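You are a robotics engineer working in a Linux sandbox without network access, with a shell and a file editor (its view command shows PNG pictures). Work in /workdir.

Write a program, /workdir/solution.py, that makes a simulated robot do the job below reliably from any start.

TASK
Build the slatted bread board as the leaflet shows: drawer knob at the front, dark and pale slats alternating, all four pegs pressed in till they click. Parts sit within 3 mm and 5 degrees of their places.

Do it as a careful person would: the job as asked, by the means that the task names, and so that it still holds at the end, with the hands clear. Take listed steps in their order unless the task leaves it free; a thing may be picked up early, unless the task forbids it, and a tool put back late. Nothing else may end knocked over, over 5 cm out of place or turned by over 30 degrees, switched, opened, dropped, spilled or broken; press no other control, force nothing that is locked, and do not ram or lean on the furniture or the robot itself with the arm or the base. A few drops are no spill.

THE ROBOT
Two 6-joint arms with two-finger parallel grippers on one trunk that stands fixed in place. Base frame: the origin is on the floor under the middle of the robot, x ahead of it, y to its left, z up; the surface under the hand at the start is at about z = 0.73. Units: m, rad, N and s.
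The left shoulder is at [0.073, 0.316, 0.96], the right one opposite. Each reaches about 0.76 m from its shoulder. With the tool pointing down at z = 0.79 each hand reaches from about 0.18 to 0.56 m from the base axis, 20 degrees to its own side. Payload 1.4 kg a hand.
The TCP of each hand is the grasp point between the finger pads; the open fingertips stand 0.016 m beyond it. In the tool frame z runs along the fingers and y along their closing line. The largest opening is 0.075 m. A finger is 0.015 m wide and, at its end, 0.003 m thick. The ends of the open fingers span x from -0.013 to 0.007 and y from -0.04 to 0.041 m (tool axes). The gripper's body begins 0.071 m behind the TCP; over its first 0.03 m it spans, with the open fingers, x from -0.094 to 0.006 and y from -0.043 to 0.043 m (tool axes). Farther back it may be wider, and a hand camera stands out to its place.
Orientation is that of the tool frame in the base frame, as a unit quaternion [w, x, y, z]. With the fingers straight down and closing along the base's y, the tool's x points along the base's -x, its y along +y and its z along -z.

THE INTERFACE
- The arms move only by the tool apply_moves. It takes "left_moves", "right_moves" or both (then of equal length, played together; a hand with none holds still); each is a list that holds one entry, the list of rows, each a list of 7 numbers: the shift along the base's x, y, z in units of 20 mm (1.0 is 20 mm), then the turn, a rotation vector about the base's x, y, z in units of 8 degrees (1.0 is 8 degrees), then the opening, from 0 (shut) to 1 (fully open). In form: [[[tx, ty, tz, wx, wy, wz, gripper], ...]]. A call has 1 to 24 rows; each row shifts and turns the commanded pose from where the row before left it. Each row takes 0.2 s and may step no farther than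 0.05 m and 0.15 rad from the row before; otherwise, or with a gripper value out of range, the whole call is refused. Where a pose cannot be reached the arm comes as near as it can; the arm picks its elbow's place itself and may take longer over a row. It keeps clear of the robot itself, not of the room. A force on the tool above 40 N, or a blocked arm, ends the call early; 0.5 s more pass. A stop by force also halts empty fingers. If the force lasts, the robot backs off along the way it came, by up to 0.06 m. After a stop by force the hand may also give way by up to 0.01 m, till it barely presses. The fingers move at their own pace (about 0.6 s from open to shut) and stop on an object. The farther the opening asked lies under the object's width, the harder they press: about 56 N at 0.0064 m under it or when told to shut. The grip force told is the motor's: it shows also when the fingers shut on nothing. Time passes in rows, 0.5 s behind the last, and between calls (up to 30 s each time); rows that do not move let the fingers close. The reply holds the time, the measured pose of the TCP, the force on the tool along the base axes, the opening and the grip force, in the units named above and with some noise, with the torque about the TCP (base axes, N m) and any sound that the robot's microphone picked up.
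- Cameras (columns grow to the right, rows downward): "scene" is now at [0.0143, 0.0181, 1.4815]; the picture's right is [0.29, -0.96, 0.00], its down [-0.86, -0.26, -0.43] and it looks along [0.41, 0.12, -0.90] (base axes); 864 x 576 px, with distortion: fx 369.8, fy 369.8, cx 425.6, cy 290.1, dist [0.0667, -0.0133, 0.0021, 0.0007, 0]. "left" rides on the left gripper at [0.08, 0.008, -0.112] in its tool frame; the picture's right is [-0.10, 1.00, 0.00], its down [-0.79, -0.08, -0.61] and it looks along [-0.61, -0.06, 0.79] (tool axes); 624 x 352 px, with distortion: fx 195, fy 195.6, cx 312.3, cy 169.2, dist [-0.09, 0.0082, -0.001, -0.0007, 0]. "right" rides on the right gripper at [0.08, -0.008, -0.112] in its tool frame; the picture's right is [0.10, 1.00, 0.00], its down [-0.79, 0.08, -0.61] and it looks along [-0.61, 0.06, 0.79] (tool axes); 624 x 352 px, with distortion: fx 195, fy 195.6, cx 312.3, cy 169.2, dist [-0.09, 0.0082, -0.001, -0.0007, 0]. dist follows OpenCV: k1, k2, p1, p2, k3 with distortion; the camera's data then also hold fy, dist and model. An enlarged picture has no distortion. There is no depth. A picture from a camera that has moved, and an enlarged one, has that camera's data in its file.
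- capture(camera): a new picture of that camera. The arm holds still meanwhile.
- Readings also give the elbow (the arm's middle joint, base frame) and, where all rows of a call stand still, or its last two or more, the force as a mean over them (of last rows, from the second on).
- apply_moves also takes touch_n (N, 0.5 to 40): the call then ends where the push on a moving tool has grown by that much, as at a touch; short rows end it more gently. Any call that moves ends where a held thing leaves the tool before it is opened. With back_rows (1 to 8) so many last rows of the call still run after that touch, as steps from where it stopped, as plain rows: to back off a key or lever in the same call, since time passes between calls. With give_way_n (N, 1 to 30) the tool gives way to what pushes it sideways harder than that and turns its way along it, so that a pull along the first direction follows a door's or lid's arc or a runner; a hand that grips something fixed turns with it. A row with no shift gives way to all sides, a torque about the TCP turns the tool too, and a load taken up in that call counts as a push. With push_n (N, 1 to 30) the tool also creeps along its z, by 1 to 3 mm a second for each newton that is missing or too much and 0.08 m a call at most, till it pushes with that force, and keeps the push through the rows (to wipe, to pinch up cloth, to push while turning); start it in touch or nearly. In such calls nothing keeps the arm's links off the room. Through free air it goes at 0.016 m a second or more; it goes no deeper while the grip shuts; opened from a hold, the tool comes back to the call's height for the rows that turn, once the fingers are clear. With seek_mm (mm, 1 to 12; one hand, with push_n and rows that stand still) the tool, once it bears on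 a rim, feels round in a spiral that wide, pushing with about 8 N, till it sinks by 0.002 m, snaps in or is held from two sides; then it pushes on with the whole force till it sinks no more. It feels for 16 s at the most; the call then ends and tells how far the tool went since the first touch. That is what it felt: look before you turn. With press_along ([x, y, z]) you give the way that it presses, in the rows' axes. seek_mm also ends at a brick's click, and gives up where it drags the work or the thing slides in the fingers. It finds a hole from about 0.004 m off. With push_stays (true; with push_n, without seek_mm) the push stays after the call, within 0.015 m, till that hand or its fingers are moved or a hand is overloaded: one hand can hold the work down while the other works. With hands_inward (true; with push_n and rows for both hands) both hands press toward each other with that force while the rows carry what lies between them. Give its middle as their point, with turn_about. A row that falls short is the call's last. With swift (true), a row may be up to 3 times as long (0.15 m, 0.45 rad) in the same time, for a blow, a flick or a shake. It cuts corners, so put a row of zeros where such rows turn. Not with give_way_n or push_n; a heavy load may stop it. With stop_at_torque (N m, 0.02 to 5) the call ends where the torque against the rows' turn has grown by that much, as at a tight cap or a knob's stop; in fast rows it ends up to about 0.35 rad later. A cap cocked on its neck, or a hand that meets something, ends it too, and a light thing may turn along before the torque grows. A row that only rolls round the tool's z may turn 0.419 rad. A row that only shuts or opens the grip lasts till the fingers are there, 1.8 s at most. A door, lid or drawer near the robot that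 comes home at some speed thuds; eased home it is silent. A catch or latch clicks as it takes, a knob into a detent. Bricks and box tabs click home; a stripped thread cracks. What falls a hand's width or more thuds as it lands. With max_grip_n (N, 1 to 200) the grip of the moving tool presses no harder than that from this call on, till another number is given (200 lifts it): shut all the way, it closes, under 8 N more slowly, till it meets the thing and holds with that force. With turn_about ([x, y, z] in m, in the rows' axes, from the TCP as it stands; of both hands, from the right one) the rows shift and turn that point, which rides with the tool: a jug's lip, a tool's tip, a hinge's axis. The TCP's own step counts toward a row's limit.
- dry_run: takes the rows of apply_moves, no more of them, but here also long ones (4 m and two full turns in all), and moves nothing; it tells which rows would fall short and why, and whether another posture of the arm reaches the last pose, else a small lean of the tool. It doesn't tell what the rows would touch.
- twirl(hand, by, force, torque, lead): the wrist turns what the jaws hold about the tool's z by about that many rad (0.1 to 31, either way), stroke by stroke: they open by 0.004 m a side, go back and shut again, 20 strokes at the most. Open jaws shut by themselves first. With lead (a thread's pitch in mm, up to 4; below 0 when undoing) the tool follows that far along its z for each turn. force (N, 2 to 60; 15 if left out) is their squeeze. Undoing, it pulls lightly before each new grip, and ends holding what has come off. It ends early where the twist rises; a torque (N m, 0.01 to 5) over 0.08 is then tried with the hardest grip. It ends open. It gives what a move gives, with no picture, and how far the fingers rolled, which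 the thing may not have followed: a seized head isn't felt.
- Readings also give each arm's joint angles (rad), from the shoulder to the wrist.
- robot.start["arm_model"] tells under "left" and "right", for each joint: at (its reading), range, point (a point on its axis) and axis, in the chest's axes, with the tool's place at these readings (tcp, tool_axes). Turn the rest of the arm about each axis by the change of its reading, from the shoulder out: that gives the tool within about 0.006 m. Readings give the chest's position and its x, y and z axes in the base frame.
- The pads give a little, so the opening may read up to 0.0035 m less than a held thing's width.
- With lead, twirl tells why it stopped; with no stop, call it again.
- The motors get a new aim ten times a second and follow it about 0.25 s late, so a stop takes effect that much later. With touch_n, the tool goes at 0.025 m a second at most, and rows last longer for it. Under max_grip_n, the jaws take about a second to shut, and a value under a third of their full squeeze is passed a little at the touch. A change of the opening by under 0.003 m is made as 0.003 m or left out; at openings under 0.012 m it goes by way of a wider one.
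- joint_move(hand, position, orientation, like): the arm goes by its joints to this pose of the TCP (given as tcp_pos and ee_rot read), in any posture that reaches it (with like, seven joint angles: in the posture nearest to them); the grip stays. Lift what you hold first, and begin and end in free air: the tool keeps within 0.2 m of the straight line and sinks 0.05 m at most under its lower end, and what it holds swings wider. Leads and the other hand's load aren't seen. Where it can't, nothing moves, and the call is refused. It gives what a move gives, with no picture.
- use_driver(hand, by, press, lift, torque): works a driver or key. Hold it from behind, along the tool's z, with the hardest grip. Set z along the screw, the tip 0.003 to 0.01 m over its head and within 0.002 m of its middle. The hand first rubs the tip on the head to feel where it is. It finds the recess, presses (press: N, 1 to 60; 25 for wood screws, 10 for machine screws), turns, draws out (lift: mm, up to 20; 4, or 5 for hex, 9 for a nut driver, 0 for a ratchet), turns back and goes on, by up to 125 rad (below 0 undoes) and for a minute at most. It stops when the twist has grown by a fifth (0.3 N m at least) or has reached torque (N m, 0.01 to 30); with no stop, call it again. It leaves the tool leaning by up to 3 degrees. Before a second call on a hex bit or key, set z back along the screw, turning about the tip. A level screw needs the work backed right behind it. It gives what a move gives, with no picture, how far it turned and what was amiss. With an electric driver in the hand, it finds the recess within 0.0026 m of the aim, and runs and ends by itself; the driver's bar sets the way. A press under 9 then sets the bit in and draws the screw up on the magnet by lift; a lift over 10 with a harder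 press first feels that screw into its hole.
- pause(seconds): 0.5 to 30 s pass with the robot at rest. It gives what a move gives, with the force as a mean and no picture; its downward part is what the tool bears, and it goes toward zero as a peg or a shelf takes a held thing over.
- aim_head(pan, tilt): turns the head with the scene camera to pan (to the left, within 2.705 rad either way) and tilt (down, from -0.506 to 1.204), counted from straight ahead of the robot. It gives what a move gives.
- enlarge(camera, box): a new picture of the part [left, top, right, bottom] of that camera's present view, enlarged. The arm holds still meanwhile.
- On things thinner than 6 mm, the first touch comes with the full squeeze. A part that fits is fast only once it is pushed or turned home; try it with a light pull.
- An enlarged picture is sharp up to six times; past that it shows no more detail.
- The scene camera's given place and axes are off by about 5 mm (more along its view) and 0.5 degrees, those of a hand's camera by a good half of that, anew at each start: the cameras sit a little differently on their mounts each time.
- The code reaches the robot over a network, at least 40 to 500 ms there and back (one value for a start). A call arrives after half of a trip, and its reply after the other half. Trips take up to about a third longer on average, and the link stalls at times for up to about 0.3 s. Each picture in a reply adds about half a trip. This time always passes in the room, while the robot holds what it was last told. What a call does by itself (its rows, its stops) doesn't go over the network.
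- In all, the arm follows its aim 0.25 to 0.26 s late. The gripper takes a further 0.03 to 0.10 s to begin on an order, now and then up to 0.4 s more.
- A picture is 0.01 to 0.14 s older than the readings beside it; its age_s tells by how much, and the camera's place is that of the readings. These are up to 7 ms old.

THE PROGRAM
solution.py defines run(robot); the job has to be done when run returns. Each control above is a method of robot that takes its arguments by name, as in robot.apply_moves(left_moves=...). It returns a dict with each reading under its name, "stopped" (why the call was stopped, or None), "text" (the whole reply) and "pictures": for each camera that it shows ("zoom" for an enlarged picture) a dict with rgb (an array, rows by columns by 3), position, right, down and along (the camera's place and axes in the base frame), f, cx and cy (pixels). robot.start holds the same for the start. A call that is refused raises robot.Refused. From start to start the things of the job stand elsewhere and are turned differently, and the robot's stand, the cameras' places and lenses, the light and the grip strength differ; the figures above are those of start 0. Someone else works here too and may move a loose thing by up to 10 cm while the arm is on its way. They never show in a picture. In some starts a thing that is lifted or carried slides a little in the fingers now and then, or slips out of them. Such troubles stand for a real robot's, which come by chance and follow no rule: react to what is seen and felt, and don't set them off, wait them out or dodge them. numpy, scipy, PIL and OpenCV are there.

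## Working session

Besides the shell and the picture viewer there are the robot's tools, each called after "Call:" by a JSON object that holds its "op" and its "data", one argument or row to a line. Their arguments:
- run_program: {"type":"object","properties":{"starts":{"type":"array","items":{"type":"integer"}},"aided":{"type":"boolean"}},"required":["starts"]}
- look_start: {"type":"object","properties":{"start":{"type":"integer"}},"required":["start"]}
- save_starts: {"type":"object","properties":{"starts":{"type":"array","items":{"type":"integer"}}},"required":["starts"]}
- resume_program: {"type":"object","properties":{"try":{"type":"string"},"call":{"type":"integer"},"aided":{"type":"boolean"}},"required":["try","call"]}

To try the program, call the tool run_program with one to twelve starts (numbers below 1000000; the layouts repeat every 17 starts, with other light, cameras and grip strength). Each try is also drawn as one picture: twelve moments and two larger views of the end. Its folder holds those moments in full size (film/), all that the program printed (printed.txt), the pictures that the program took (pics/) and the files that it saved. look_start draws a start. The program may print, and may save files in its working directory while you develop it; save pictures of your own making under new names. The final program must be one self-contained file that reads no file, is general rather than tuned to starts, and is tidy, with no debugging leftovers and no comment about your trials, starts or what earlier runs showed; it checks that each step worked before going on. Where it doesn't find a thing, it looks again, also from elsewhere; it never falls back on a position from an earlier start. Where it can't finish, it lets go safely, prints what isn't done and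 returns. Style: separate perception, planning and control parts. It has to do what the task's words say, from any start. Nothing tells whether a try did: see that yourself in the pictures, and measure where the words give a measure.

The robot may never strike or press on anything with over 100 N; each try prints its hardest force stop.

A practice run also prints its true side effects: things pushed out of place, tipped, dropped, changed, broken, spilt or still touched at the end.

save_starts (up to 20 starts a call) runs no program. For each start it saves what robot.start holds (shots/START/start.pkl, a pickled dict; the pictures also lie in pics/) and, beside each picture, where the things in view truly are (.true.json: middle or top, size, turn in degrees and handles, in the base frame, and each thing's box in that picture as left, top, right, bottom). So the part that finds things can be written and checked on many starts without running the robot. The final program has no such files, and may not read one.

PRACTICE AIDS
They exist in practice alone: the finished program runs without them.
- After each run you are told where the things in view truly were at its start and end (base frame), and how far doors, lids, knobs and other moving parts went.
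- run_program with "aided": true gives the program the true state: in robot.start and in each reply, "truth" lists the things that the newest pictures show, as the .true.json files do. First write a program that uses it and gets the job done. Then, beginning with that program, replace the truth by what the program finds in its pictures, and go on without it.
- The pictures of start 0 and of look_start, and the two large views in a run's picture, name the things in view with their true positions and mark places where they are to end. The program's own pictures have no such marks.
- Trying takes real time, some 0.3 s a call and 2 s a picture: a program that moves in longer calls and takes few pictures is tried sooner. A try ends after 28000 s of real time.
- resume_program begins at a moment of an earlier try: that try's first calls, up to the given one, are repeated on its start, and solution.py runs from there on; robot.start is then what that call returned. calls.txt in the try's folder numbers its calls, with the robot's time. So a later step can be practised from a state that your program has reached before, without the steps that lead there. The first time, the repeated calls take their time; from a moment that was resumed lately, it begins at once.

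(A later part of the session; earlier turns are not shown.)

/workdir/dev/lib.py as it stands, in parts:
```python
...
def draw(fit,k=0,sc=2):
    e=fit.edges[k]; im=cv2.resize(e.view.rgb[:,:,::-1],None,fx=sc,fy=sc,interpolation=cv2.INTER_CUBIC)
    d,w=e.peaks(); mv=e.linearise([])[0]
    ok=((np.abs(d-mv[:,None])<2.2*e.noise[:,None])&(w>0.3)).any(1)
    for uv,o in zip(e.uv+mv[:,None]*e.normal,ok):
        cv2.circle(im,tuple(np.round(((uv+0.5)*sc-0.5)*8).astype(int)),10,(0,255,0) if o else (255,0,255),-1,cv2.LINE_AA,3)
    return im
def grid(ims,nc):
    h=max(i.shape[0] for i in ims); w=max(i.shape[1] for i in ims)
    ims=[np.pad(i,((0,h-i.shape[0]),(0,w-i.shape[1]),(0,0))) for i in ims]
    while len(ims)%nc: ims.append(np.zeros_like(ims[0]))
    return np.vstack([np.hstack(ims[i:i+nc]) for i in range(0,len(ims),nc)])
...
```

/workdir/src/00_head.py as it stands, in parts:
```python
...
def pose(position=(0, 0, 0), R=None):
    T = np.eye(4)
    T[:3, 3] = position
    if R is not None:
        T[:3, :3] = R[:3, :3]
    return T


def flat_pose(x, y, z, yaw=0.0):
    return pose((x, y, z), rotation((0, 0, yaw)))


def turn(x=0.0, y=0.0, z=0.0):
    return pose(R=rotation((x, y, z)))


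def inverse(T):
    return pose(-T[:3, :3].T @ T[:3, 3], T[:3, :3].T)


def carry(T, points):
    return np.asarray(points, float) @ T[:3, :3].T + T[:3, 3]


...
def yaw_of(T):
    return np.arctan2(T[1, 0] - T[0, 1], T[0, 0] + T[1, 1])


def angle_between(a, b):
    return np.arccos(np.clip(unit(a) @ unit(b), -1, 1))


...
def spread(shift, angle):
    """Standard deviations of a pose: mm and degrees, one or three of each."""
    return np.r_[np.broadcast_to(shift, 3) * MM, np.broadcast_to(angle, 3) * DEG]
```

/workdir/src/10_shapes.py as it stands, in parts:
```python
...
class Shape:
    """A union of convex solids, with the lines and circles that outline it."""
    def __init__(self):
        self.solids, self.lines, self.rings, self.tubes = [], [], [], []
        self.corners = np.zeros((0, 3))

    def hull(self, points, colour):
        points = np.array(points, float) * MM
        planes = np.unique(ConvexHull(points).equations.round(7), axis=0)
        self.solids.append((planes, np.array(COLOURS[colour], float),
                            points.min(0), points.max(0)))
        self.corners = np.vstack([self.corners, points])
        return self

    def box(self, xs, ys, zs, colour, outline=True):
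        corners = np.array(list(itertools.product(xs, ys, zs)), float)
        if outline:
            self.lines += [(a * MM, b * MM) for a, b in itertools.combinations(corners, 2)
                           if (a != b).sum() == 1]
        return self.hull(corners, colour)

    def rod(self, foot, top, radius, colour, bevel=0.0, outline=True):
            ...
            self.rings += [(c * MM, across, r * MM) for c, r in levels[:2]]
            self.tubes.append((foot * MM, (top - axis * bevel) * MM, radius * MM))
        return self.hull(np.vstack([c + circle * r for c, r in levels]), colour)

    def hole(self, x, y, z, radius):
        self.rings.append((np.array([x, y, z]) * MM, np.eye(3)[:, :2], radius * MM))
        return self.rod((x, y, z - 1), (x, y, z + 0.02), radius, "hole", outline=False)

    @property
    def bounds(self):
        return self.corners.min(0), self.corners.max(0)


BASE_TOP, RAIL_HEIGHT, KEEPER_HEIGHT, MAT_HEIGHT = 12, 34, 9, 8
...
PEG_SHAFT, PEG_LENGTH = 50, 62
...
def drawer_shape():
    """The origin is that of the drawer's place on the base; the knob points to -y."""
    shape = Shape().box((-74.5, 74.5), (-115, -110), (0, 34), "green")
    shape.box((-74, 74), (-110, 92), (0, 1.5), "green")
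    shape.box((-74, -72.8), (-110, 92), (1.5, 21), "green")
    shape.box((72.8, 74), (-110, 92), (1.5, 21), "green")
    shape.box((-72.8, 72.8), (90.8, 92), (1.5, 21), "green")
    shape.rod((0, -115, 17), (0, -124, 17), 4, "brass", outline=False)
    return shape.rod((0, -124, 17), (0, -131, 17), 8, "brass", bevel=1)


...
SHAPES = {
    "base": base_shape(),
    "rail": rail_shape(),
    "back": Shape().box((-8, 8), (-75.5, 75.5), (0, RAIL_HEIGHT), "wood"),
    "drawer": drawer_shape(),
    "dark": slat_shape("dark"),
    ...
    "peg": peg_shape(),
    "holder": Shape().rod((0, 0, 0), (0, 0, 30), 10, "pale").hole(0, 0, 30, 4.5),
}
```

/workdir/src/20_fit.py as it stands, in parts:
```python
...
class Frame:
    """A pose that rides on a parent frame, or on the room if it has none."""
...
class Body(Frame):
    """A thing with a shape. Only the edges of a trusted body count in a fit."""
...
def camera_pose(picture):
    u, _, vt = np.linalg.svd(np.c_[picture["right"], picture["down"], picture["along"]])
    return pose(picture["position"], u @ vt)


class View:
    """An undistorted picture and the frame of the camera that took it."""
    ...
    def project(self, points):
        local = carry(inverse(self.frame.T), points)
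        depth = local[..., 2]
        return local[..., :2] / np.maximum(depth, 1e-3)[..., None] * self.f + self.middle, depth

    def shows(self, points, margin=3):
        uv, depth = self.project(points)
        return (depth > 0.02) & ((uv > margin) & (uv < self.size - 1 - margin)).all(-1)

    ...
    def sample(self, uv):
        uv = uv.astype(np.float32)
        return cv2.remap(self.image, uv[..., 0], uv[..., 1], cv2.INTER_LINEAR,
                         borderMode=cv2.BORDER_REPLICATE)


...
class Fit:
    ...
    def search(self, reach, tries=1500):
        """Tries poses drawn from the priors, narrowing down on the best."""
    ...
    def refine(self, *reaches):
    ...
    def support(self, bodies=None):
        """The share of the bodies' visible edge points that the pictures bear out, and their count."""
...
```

```bash
cd /workdir/src; python3 - <<'E'
s=open('10_shapes.py').read()
s=s.replace('''    "holder": Shape()''','''    "mat": Shape().box((-155, 155), (-160, 160), (0, MAT_HEIGHT), "mat"),
    "holder": Shape()''')
s=s.replace('''(1.5, 21)''','''(1.5, 18)''')
s=s.rstrip()+'''


def finger_shape(side):
    """A finger in the tool's axes, with its pad on y = 0."""
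    def level(z, far, thick):
        return [(x, side * y, z) for x in (far, 6) for y in (0, thick)]

    levels = [level(16, -6, 2.5), level(-10, -32, 5.5), level(-53, -78, 21), level(-68, -94, 21)]
    shape = Shape()
    for lower, upper in zip(levels, levels[1:]):
        shape.hull(lower + upper, "robot")
    for lower, upper in zip(levels[:2], levels[1:3]):
        shape.lines += [(np.array(lower[k]) * MM, np.array(upper[k]) * MM) for k in (0, 2, 3)]
    shape.lines.append((np.array(levels[0][2]) * MM, np.array(levels[0][3]) * MM))
    return shape


def palm_shape():
    shape = Shape().box((-94, 8), (-45, 45), (-75, -60), "robot", outline=False)
    shape.box((-80, -8), (-55, 55), (-103, -70), "robot", outline=False)
    return shape.rod((-44, 0, -100), (-44, 0, -250), 34, "robot", outline=False)


'''
open('10_shapes.py','w').write(s)
E
cat > 25_find.py <<'E'
# ---------------------------------------------------------------------------
# Perception: finding the parts in the scene camera's pictures
# ---------------------------------------------------------------------------

def hues(rgb):
    """Log brightness, red against blue, and green against both."""
    log = np.log(np.asarray(rgb, np.float32) + 8)
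    r, g, b = log[..., 0], log[..., 1], log[..., 2]
    return np.stack([(r + g + b) / 3, r - b, g - (r + b) / 2], -1)


def ramp(x, low, high):
    return np.clip((x - low) / (high - low), 0, 1)


def likeness(colour, hue):
    """How like a material each pixel is; hue is taken relative to the mats' hue."""
    light, red, green = np.moveaxis(hue, -1, 0)
    plain = ramp(np.abs(green - 0.03), 0.17, 0.09)
    return {
        "mat": lambda: ramp(red, 0.25, 0.12) * ramp(light, -0.9, -0.55) * plain,
        "table": lambda: ramp(np.abs(red - 0.6), 0.22, 0.14) * ramp(light, -0.35, -0.15) * plain,
        "wood": lambda: ramp(red, 0.7, 0.88) * ramp(light, -0.9, -0.3) * plain,
        "pale": lambda: ramp(np.abs(red - 0.42), 0.22, 0.1) * ramp(light, 0.05, 0.45) * plain,
        "dark": lambda: (ramp(red, 0.28, 0.42) * ramp(light, -0.05, -0.25)
                         * ramp(np.abs(green + 0.1), 0.15, 0.07)),
        "green": lambda: ramp(green, 0.12, 0.2),
        "red": lambda: ramp(green, -0.2, -0.3) * ramp(red, 0.7, 0.95),
    }[colour]()


def mat_hue(views):
    hue = np.vstack([hues(v.image[::4, ::4]).reshape(-1, 3) for v in views])
    lit = hue[hue[:, 0] > 4.3]
    bluest = np.percentile(lit[:, 1], 3)
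    return np.median(lit[lit[:, 1] < bluest + 0.1], axis=0)


class PlanView:
    """Pictures of one camera, laid flat onto level planes over the table."""

    CELL = 2 * MM

    def __init__(self, views, low, high, reference):
        self.views, self.reference, self.low = views, reference, np.array(low, float)
        xs, ys = (np.arange(a, b, self.CELL) for a, b in zip(low, high))
        self.xy = np.stack(np.meshgrid(xs, ys, indexing="ij"), -1)

    def points(self, z):
        return np.dstack([self.xy, np.full(self.xy.shape[:2], z)])

    def map(self, colour, z, known=()):
        """Likeness to a colour on the plane at z, without what the known bodies explain."""
        points = self.points(z)
        result = np.zeros(points.shape[:2], np.float32)
        for view in self.views:
            like = likeness(colour, hues(view.sample(view.project(points)[0])) - self.reference)
            result = np.where(view.shows(points, 0), like, result)
        return (result * ~self.covered(known, z)).astype(np.float32)

    def covered(self, bodies, z, grow=1):
        """Where the bodies appear on the plane at z."""
        eye = self.views[0].frame.T[:3, 3]
        mask = np.zeros(self.xy.shape[:2], np.uint8)
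        for body in bodies:
            for corners in body.shape.pieces:
                rays = carry(body.T, corners) - eye
                flat = eye[:2] + rays[:, :2] * (z - eye[2]) / np.minimum(rays[:, 2:], -0.05)
                cells = np.rint((flat - self.low) / self.CELL).astype(np.int32)[:, ::-1]
                cv2.fillConvexPoly(mask, cv2.convexHull(cells.copy()), 1)
        return cv2.dilate(mask, np.ones((3, 3)), iterations=grow) > 0

    def matches(self, picture, inside, size, yaws, count, apart):
        """The best places (score, x, y, yaw) of a figure; inside(x, y, margin) draws it in mm."""
        steps = np.arange(-size, size + 1, self.CELL / MM)
        x, y = np.meshgrid(steps, steps, indexing="ij")
        best, best_yaw = np.full(picture.shape, -1.0), np.zeros(picture.shape)
        for yaw in yaws:
            u, v = x * np.cos(yaw) + y * np.sin(yaw), y * np.cos(yaw) - x * np.sin(yaw)
            core, rim = inside(u, v, 0), inside(u, v, 9) & ~inside(u, v, 2)
            kernel = (core / core.sum() - 0.8 * rim / rim.sum()).astype(np.float32)
            score = cv2.filter2D(picture, -1, kernel, borderType=cv2.BORDER_CONSTANT)
            best_yaw[score > best] = yaw
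            best = np.maximum(best, score)
        found = []
        for _ in range(count):
            cell = np.unravel_index(best.argmax(), best.shape)
            if best[cell] < 0.15:
                break
            (cx, cy), yaw = self.xy[cell], best_yaw[cell]
            found.append((best[cell], cx, cy, yaw))
            dx, dy = np.moveaxis((self.xy - (cx, cy)) / MM, -1, 0)
            best[inside(dx * np.cos(yaw) + dy * np.sin(yaw),
                        dy * np.cos(yaw) - dx * np.sin(yaw), apart)] = -1
        return found


def rectangle(half_x, half_y, middle_y=0):
    return lambda x, y, m: (np.abs(x) <= half_x + m) & (np.abs(y - middle_y) <= half_y + m)


def disc(radius):
    return lambda x, y, m: np.hypot(x, y) <= radius + m


def peg_figure(x, y, margin):
    """A lying peg, seen about its middle, with the head toward +y."""
    return rectangle(4, 31)(x, y, margin) | rectangle(8, 6, 25)(x, y, margin)


def lying_peg(x, y, z, yaw):
    """The pose of a peg that lies on its head's rim and its tip, given its middle."""
    return (flat_pose(x, y, z + 6.3 * MM, yaw) @ turn(x=-85.3 * DEG)
            @ pose((0, 0, -PEG_LENGTH / 2 * MM)))


# colour, figure seen from above, its middle in the body's frame, and its height
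FIGURES = {
    "mat": ("mat", rectangle(155, 160), 0, MAT_HEIGHT),
    "base": ("wood", rectangle(100, 110), 0, BASE_TOP),
    "drawer": ("green", rectangle(74, 103), -11, 16),
    "rail": ("wood", rectangle(12, 110), 0, 28),
    "back": ("wood", rectangle(8, 75), 0, 26),
    "keeper": ("dark", rectangle(12, 110), 0, 7),
    "dark": ("dark", rectangle(6, 94), 0, 9),
    "pale": ("pale", rectangle(6, 94), 0, 12),
    "holder": ("pale", disc(10), 0, 28),
    "peg": ("red", peg_figure, 0, 6),
}
KIT = {"base": 1, "drawer": 1, "rail": 2, "back": 1, "keeper": 2, "dark": 4, "pale": 3, "peg": 4}
RACK_HEIGHT = 16
FLAT = spread((5, 5, 0.05), (0.02, 0.02, 2))


def footprint_has(body, xy, margin=0.0):
    low, high = body.shape.bounds
    local = (np.asarray(xy)[..., :2] - body.T[:2, 3]) @ body.T[:2, :2]
    return ((local > low[:2] - margin) & (local < high[:2] + margin)).all(-1)


def ground_z(bodies, xy):
    """The height of the table, mat or base at a place."""
    tops = [b.corners[:8, 2].max() for b in bodies
            if b.kind in ("mat", "base") and footprint_has(b, xy)]
    return max(tops + [TABLE_Z])


def levelled(T, z):
    return flat_pose(T[0, 3], T[1, 3], z, yaw_of(T))


def lay_flat(body, bodies):
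    """Takes the rest of the tilt and height out of a body that lies level on something known."""
    T, ground = body.T, ground_z(bodies, body.centre) if body.kind != "base" else TABLE_Z
    for z in (ground, TABLE_Z + RACK_HEIGHT * MM):
        if abs(T[2, 3] - z) < 3.5 * MM and angle_between(T[:3, 2], UP) < 1.6 * DEG:
            body.put(levelled(T, z))
            return True
    return False


class Finder:
    """Proposes poses from colour and keeps those that the edges bear out."""

    def __init__(self, plan, bodies):
        self.plan, self.bodies = plan, bodies

    def guesses(self, kind, x, y, yaw):
        ground = TABLE_Z if kind in ("mat", "base") else ground_z(self.bodies, (x, y))
        if kind in ("keeper", "dark", "pale") and abs(ground - TABLE_Z - MAT_HEIGHT * MM) < MM:
            ground = TABLE_Z + RACK_HEIGHT * MM
        eye = self.plan.views[0].frame.T[:3, 3]
        _, _, middle, height = FIGURES[kind]
        drawn_at = self.plane(kind)
        x, y = eye[:2] + ((x, y) - eye[:2]) * (ground + height * MM - eye[2]) / (drawn_at - eye[2])
        if kind == "peg":
            return [lying_peg(x, y, ground, yaw + k * np.pi) for k in (0, 1)]
        quarters = {"mat": (0, 1), "base": (0, 1, 2, 3), "drawer": (0, 2), "rail": (0, 2)}
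        return [flat_pose(x, y, ground, yaw + k * np.pi / 2) @ pose((0, -middle * MM, 0))
                for k in quarters.get(kind, (0,))]

    @staticmethod
    def plane(kind):
        return TABLE_Z + (FIGURES[kind][3] + (0 if kind in ("mat", "base") else MAT_HEIGHT)) * MM

    def settle(self, body, searching=True):
        """Fits one body from a rough pose; gives its support and the number of its edge points."""
        level = body.kind in ("mat", "base", "holder")
        if body.kind == "peg":
            rough = fine = spread((3, 1.5, 4), (1.5, 6, 0.01))
        else:
            rough = spread((5, 5, 0.05), (0.02, 0.02, 2))
            fine = rough if level else spread((4, 4, 4), (2, 1.5, 2))
        others = [b for b in self.bodies if b is not body] + [body]
        if searching:
            Fit(self.plan.views, others, {body: rough}, [body]).search(14 * MM, 600)
        fit = Fit(self.plan.views, others, {body: fine}, [body]).refine(5 * MM, 3 * MM, 1.9 * MM)
        return fit.support()

    def find(self, kind, count, least=0.6):
        """Adds up to count more bodies of a kind; gives the new ones."""
        colour, figure, _, _ = FIGURES[kind]
        explained = [b for b in self.bodies if b.kind not in ("mat", "robot")
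                     and (b.kind != "base" or colour == "wood")]
        picture = self.plan.map(colour, self.plane(kind), explained)
        size = int(np.linalg.norm(np.ptp(SHAPES[kind].corners, axis=0)) / MM / 4) * 2 + 14
        yaws = {"holder": [0], "peg": np.arange(0, 360, 10), "mat": np.arange(0, 90, 3)}
        yaws = np.array(yaws.get(kind, np.arange(0, 180, 3))) * DEG
        found = []
        for _, x, y, yaw in self.plan.matches(picture, figure, size, yaws, 2 * count + 3, 3):
            trials = [Body(kind, T) for T in self.guesses(kind, x, y, yaw)]
            scores = [self.settle(b) for b in trials]
            (share, points), body = max(zip(scores, trials), key=lambda pair: pair[0][0])
            if share > least and points > 15 and not self.clashes(body):
                self.bodies.append(body)
                found.append(body)
            if len(found) == count:
                break
        return found

    def clashes(self, body):
        """Whether a body's axis runs inside another one, so that it is a double."""
        low, high = body.shape.bounds
        along = np.eye(3)[np.argmax(high - low)] * (high - low).max()
        axis = carry(body.T, (low + high) / 2 + np.linspace(-0.4, 0.4, 9)[:, None] * along)
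        for other in self.bodies:
            if other.kind not in ("mat", "base", "robot", "drawer") or other.kind == body.kind:
                local, (a, b) = carry(inverse(other.T), axis), other.shape.bounds
                if ((local > a) & (local < b)).all(1).sum() > 4:
                    return True
        return False

    def find_standing_pegs(self):
        found = []
        for holder in [b for b in self.bodies if b.kind == "holder"]:
            peg = Body("peg", holder.T)
            head = carry(peg.T, (0, 0, PEG_LENGTH * MM))
            red = self.plan.map("red", head[2])[np.linalg.norm(self.plan.xy - head[:2], axis=2) < 6 * MM]
            if len(red) and red.mean() > 0.6 and not self.clashes_peg(peg):
                fit = Fit(self.plan.views, self.bodies + [peg], {peg: spread(0.5, (1, 1, 0.01))}, [peg])
                if fit.refine(3 * MM, 1.9 * MM).support()[0] > 0.55:
                    self.bodies.append(peg)
                    found.append(peg)
        return found

    def clashes_peg(self, peg):
        return any(b.kind == "peg" and np.linalg.norm(b.centre - peg.centre) < 6 * MM
                   for b in self.bodies)


E
python3 - <<'E'
s=open('/workdir/src/10_shapes.py').read()
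s=s.replace("self.solids, self.lines, self.rings, self.tubes = [], [], [], []","self.solids, self.pieces, self.lines, self.rings, self.tubes = [], [], [], [], []")
s=s.replace("        self.corners = np.vstack([self.corners, points])\n","        self.pieces.append(points)\n        self.corners = np.vstack([self.corners, points])\n        self.bounds = self.corners.min(0), self.corners.max(0)\n")
s=s.replace('''
    @property
    def bounds(self):
        return self.corners.min(0), self.corners.max(0)
''','')
open('/workdir/src/10_shapes.py','w').write(s)
E
cat >> ../dev/lib.py <<'E'
def survey_tiles(tiles,verbose=True):
    cam=Frame(camera_pose(tiles[0])); views=[View(p,cam) for p in tiles]
    plan=PlanView(views,(0.15,-0.56),(0.72,0.70),mat_hue(views)); B=[]; F=Finder(plan,B); t=time.time()
    F.find('mat',2,0.35); F.find('base',1,0.45)
    free={cam:spread(5,0.5)}; free.update({b:FLAT for b in B})
    f=Fit(views,B,free).refine(5*MM,3*MM,1.9*MM)
    for k in ('drawer','rail','back','keeper','dark','pale'): F.find(k,KIT[k],0.5)
    F.find('holder',4,0.5); n=len(F.find_standing_pegs())
    if n<4: F.find('peg',4-n,0.5)
    pre={b:(b.T[2,3],angle_between(b.T[:3,2],UP)) for b in B}
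    free={cam:spread(5,0.5)}
    for b in B: free[b]=FLAT if b.kind in('mat','holder') or (b.kind!='peg' and lay_flat(b,B)) else spread(2,(2,2,2 if b.kind!='peg' else 0.01))
    f=Fit(views,B,free).refine(3*MM,1.9*MM)
    if verbose:
        print('time',time.time()-t,plan.reference)
        for b in B: print(b.kind,b.centre*1e3,round(yaw_of(b.T)/DEG,1),round(angle_between(b.T[:3,2],UP)/DEG,1),np.round(f.support([b]),2),'pre',round(pre[b][0]*1e3,1),round(pre[b][1]/DEG,1))
    return cam,views,B,f
E
cat > ../dev/t6.py <<'E'
from lib import *
for s in sys.argv[1:]:
    L=pickle.load(open(f'/workdir/runs/005_start{s}/log.pkl','rb'))
    cam,views,B,f=survey_tiles([r['pictures']['zoom'] for t,r in L if t=='tile'],s==sys.argv[-1])
    print(s,{k:sum(b.kind==k for b in B) for k in SHAPES})
    pickle.dump([(b.kind,b.T) for b in B]+[('cam',cam.T)],open(f'/workdir/tmp/map{s}.pkl','wb'))
cv2.imwrite('/workdir/tmp/a.png',grid([draw(f,0,2)[0:,300:1400],draw(f,2,2)[0:,200:1100]],2))
E
cd ../dev; python3 t6.py 13 4 11 10
```

```text
13 {'base': 1, 'rail': 2, 'back': 1, 'drawer': 1, 'dark': 4, 'pale': 3, 'keeper': 2, 'peg': 2, 'mat': 2, 'holder': 2}
4 {'base': 1, 'rail': 2, 'back': 1, 'drawer': 1, 'dark': 4, 'pale': 3, 'keeper': 2, 'peg': 1, 'mat': 2, 'holder': 0}
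11 {'base': 1, 'rail': 2, 'back': 1, 'drawer': 0, 'dark': 4, 'pale': 3, 'keeper': 2, 'peg': 1, 'mat': 2, 'holder': 1}
time 13.377535343170166 [ 4.65 -0.18  0.01]
mat [434.78 316.03 734.  ] 90.8 0.0 [  0.81 496.  ] pre 730.0 0.0
mat [ 414.1  -268.47  733.97] 0.8 0.0 [  0.75 370.  ] pre 730.0 0.0
base [483.41  32.77 741.01] -91.1 0.0 [  0.88 636.  ] pre 730.0 0.0
drawer [ 377.87 -339.99  749.88] -89.7 1.3 [  0.57 349.  ] pre 732.4 0.9
rail [ 374.   -140.79  755.02] -89.3 0.0 [  0.98 547.  ] pre 738.2 0.6
rail [ 375.   -206.74  755.02] -89.3 0.0 [  1. 437.] pre 737.0 0.6
back [587.91 373.29 751.27] 0.3 1.1 [  1. 113.] pre 734.4 1.5
keeper [ 525.44 -268.76  745.2 ] 0.2 1.1 [  0.98 236.  ] pre 741.6 0.8
keeper [ 580.09 -269.84  739.4 ] -1.0 2.8 [  0.99 169.  ] pre 734.4 2.7
dark [422.43 372.38 745.99] 0.5 3.4 [  0.95 168.  ] pre 741.0 2.5
dark [298.74 370.31 746.8 ] 0.5 2.0 [  0.95 158.  ] pre 741.8 1.9
dark [339.73 370.77 747.04] 0.5 2.6 [  0.98 162.  ] pre 742.1 2.2
dark [504.83 373.63 745.76] 0.5 4.0 [  0.95 172.  ] pre 740.7 2.6
pale [459.6  370.96 752.  ] 0.9 0.0 [  0.88 170.  ] pre 745.5 1.0
pale [378.11 370.   752.  ] 0.9 0.0 [  0.94 167.  ] pre 744.5 1.4
pale [541.12 372.17 752.  ] 1.0 0.0 [  0.93 174.  ] pre 745.5 0.9
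holder [390.3  210.08 753.07] -0.4 0.0 [ 0.95 93.  ] pre 738.1 0.0
holder [529.7  211.95 753.08] 0.1 0.0 [ 0.97 86.  ] pre 738.1 0.0
holder [320.54 209.1  753.08] 0.6 0.0 [  0.86 106.  ] pre 738.1 0.0
peg [526.88 193.85 743.91] 72.6 84.2 [ 0.77 79.  ] pre 741.5 84.8
peg [388.55 195.39 743.24] 81.4 83.9 [ 0.9 82. ] pre 741.1 84.5
peg [343.46 190.96 743.94] 7.2 86.0 [ 0.97 60.  ] pre 742.2 86.1
10 {'base': 1, 'rail': 2, 'back': 1, 'drawer': 1, 'dark': 4, 'pale': 3, 'keeper': 2, 'peg': 3, 'mat': 2, 'holder': 3}
```

```bash
cd /workdir; ls; ls src dev runs tmp; wc -l src/*.py dev/*.py
```

```text
dev
pics
runs
shots
solution.py
src
start0
tmp
dev:
exp_common.py
geo1.py
geo2.py
lib.py
t1.py
t2.py
t3.py
t4.py
t5.py
t6.py

runs:
002_start1
003_start0
004_start0
005_start10
005_start11
005_start13
005_start4
006_start2

src:
00_head.py
10_shapes.py
20_fit.py
25_find.py

tmp:
a.png
b.png
map10.pkl
map11.pkl
map13.pkl
map4.pkl
ov.py
ov0.png
ov1.png
ov2.png
tile.py
  100 src/00_head.py
  141 src/10_shapes.py
  324 src/20_fit.py
  250 src/25_find.py
   40 dev/exp_common.py
   20 dev/geo1.py
    8 dev/geo2.py
   48 dev/lib.py
   13 dev/t1.py
   20 dev/t2.py
   10 dev/t3.py
   12 dev/t4.py
   28 dev/t5.py
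    7 dev/t6.py
 1021 total
```

```bash
cd /workdir; cat src/00_head.py src/10_shapes.py
```

```text
"""Builds the slatted bread board with two arms.

Perception fits edge models of the kit to enlarged pictures, planning picks
reachable and collision-free grasps, control moves the soft arms in closed
loop, and the job at the end ties them together step by step.
"""
import itertools

import cv2
import numpy as np
from scipy.ndimage import gaussian_filter1d
from scipy.spatial import ConvexHull

MM = 1e-3
DEG = np.pi / 180
TABLE_Z = 0.73
UP = np.array([0.0, 0.0, 1.0])


# ---------------------------------------------------------------------------
# Geometry
# ---------------------------------------------------------------------------

def rotation(vector):
    return cv2.Rodrigues(np.array(vector, float))[0]


def rotvec(R):
    return cv2.Rodrigues(np.ascontiguousarray(R[:3, :3]))[0].ravel()


def unit(v):
    v = np.asarray(v, float)
    return v / np.maximum(np.linalg.norm(v, axis=-1, keepdims=True), 1e-12)


def pose(position=(0, 0, 0), R=None):
    T = np.eye(4)
    T[:3, 3] = position
    if R is not None:
        T[:3, :3] = R[:3, :3]
    return T


def flat_pose(x, y, z, yaw=0.0):
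    return pose((x, y, z), rotation((0, 0, yaw)))


def turn(x=0.0, y=0.0, z=0.0):
    return pose(R=rotation((x, y, z)))


def inverse(T):
    return pose(-T[:3, :3].T @ T[:3, 3], T[:3, :3].T)


def carry(T, points):
    return np.asarray(points, float) @ T[:3, :3].T + T[:3, 3]


def nudge(six):
    return pose(six[:3], rotation(six[3:]))


def offset(A, B):
    """Shift and turn that lead from pose A to pose B, in A's axes."""
    D = inverse(A) @ B
    return np.r_[D[:3, 3], rotvec(D)]


def shifted(T, shift):
    return pose(shift) @ T


def yaw_of(T):
    return np.arctan2(T[1, 0] - T[0, 1], T[0, 0] + T[1, 1])


def angle_between(a, b):
    return np.arccos(np.clip(unit(a) @ unit(b), -1, 1))


def aligning(a, b):
    """The smallest rotation that takes direction a to direction b."""
    axis = np.cross(a, b)
    if np.linalg.norm(axis) < 1e-9:
        axis = np.cross(a, (0.6, 0.8, 0.1))
    return rotation(unit(axis) * angle_between(a, b))


def from_quaternion(q):
    w, v = q[0], np.array(q[1:], float)
    return rotation(unit(v) * 2 * np.arctan2(np.linalg.norm(v), w))


def spread(shift, angle):
    """Standard deviations of a pose: mm and degrees, one or three of each."""
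    return np.r_[np.broadcast_to(shift, 3) * MM, np.broadcast_to(angle, 3) * DEG]


# ---------------------------------------------------------------------------
# Shapes of the kit and of the gripper (mm; z up from the underside)
# ---------------------------------------------------------------------------

COLOURS = {
    "table": (185, 160, 115), "wood": (180, 122, 70), "mat": (108, 130, 158),
    "green": (66, 122, 85), "dark": (78, 52, 46), "pale": (218, 202, 165),
    "red": (172, 42, 38), "hole": (45, 28, 18), "brass": (160, 120, 35),
    "robot": (48, 48, 52), "paper": (215, 213, 210),
}


class Shape:
    """A union of convex solids, with the lines and circles that outline it."""

    def __init__(self):
        self.solids, self.pieces, self.lines, self.rings, self.tubes = [], [], [], [], []
        self.corners = np.zeros((0, 3))

    def hull(self, points, colour):
        points = np.array(points, float) * MM
        planes = np.unique(ConvexHull(points).equations.round(7), axis=0)
        self.solids.append((planes, np.array(COLOURS[colour], float),
                            points.min(0), points.max(0)))
        self.pieces.append(points)
        self.corners = np.vstack([self.corners, points])
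        self.bounds = self.corners.min(0), self.corners.max(0)
        return self

    def box(self, xs, ys, zs, colour, outline=True):
        corners = np.array(list(itertools.product(xs, ys, zs)), float)
        if outline:
            self.lines += [(a * MM, b * MM) for a, b in itertools.combinations(corners, 2)
                           if (a != b).sum() == 1]
        return self.hull(corners, colour)

    def rod(self, foot, top, radius, colour, bevel=0.0, outline=True):
        foot, top = np.array(foot, float), np.array(top, float)
        axis = unit(top - foot)
        across = aligning(UP, axis)[:, :2]
        angles = np.arange(16) * np.pi / 8
        circle = np.c_[np.cos(angles), np.sin(angles)] @ across.T * 1.01
        levels = [(foot, radius), (top - axis * bevel, radius), (top, radius - bevel)]
        if outline:
            self.rings += [(c * MM, across, r * MM) for c, r in levels[:2]]
            self.tubes.append((foot * MM, (top - axis * bevel) * MM, radius * MM))
        return self.hull(np.vstack([c + circle * r for c, r in levels]), colour)

    def hole(self, x, y, z, radius):
        self.rings.append((np.array([x, y, z]) * MM, np.eye(3)[:, :2], radius * MM))
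        return self.rod((x, y, z - 1), (x, y, z + 0.02), radius, "hole", outline=False)


BASE_TOP, RAIL_HEIGHT, KEEPER_HEIGHT, MAT_HEIGHT = 12, 34, 9, 8
RAIL_X, HOLE_Y, BACK_Y = 88, 98, 102
NOTCH_PITCH, NOTCH_WIDTH, NOTCH_DEPTH, NOTCH_END = 26, 12.8, 12, -6.5
PEG_SHAFT, PEG_LENGTH = 50, 62


def base_shape():
    shape = Shape().box((-100, 100), (-110, 110), (0, BASE_TOP), "wood")
    for sx, sy in itertools.product((-1, 1), repeat=2):
        shape.hole(sx * RAIL_X, sy * HOLE_Y, BASE_TOP, 4.5)
    dowels = list(itertools.product((-RAIL_X, RAIL_X), (-65, 65))) + [(-50, BACK_Y), (50, BACK_Y)]
    for x, y in dowels:
        shape.rod((x, y, BASE_TOP), (x, y, BASE_TOP + 10), 4, "pale", bevel=1)
    return shape


def rail_shape():
    """The notches open toward +x."""
    floor = RAIL_HEIGHT - NOTCH_DEPTH
    shape = Shape().box((-12, 12), (-110, 110), (0, floor), "wood")
    shape.box((-12, NOTCH_END), (-110, 110), (floor, RAIL_HEIGHT), "wood")
    walls = [k * NOTCH_PITCH + s * NOTCH_WIDTH / 2 for k in range(-3, 4) for s in (-1, 1)]
    for ys in np.reshape([-110] + walls + [110], (-1, 2)):
        shape.box((NOTCH_END, 12), ys, (floor, RAIL_HEIGHT), "wood")
    return shape.hole(0, -HOLE_Y, RAIL_HEIGHT, 4.5).hole(0, HOLE_Y, RAIL_HEIGHT, 4.5)


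def drawer_shape():
    """The origin is that of the drawer's place on the base; the knob points to -y."""
    shape = Shape().box((-74.5, 74.5), (-115, -110), (0, 34), "green")
    shape.box((-74, 74), (-110, 92), (0, 1.5), "green")
    shape.box((-74, -72.8), (-110, 92), (1.5, 18), "green")
    shape.box((72.8, 74), (-110, 92), (1.5, 18), "green")
    shape.box((-72.8, 72.8), (90.8, 92), (1.5, 18), "green")
    shape.rod((0, -115, 17), (0, -124, 17), 4, "brass", outline=False)
    return shape.rod((0, -124, 17), (0, -131, 17), 8, "brass", bevel=1)


def keeper_shape():
    shape = Shape().box((-12, 12), (-110, 110), (0, KEEPER_HEIGHT), "dark")
    return shape.hole(0, -HOLE_Y, KEEPER_HEIGHT, 4.5).hole(0, HOLE_Y, KEEPER_HEIGHT, 4.5)


def peg_shape():
    """The origin is at the tip."""
    shape = Shape().rod((0, 0, PEG_SHAFT), (0, 0, 0), 4, "red", bevel=1.5)
    return shape.rod((0, 0, PEG_SHAFT), (0, 0, PEG_LENGTH), 8, "red", bevel=1.5)


def slat_shape(colour):
    return Shape().box((-6, 6), (-94, 94), (0, 12), colour)


SHAPES = {
    "base": base_shape(),
    "rail": rail_shape(),
    "back": Shape().box((-8, 8), (-75.5, 75.5), (0, RAIL_HEIGHT), "wood"),
    "drawer": drawer_shape(),
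    "dark": slat_shape("dark"),
    "pale": slat_shape("pale"),
    "keeper": keeper_shape(),
    "peg": peg_shape(),
    "mat": Shape().box((-155, 155), (-160, 160), (0, MAT_HEIGHT), "mat"),
    "holder": Shape().rod((0, 0, 0), (0, 0, 30), 10, "pale").hole(0, 0, 30, 4.5),
}


def finger_shape(side):
    """A finger in the tool's axes, with its pad on y = 0."""
    def level(z, far, thick):
        return [(x, side * y, z) for x in (far, 6) for y in (0, thick)]

    levels = [level(16, -6, 2.5), level(-10, -32, 5.5), level(-53, -78, 21), level(-68, -94, 21)]
    shape = Shape()
    for lower, upper in zip(levels, levels[1:]):
        shape.hull(lower + upper, "robot")
    for lower, upper in zip(levels[:2], levels[1:3]):
        shape.lines += [(np.array(lower[k]) * MM, np.array(upper[k]) * MM) for k in (0, 2, 3)]
    shape.lines.append((np.array(levels[0][2]) * MM, np.array(levels[0][3]) * MM))
    return shape


def palm_shape():
    shape = Shape().box((-94, 8), (-45, 45), (-75, -60), "robot", outline=False)
    shape.box((-80, -8), (-55, 55), (-103, -70), "robot", outline=False)
    return shape.rod((-44, 0, -100), (-44, 0, -250), 34, "robot", outline=False)
```

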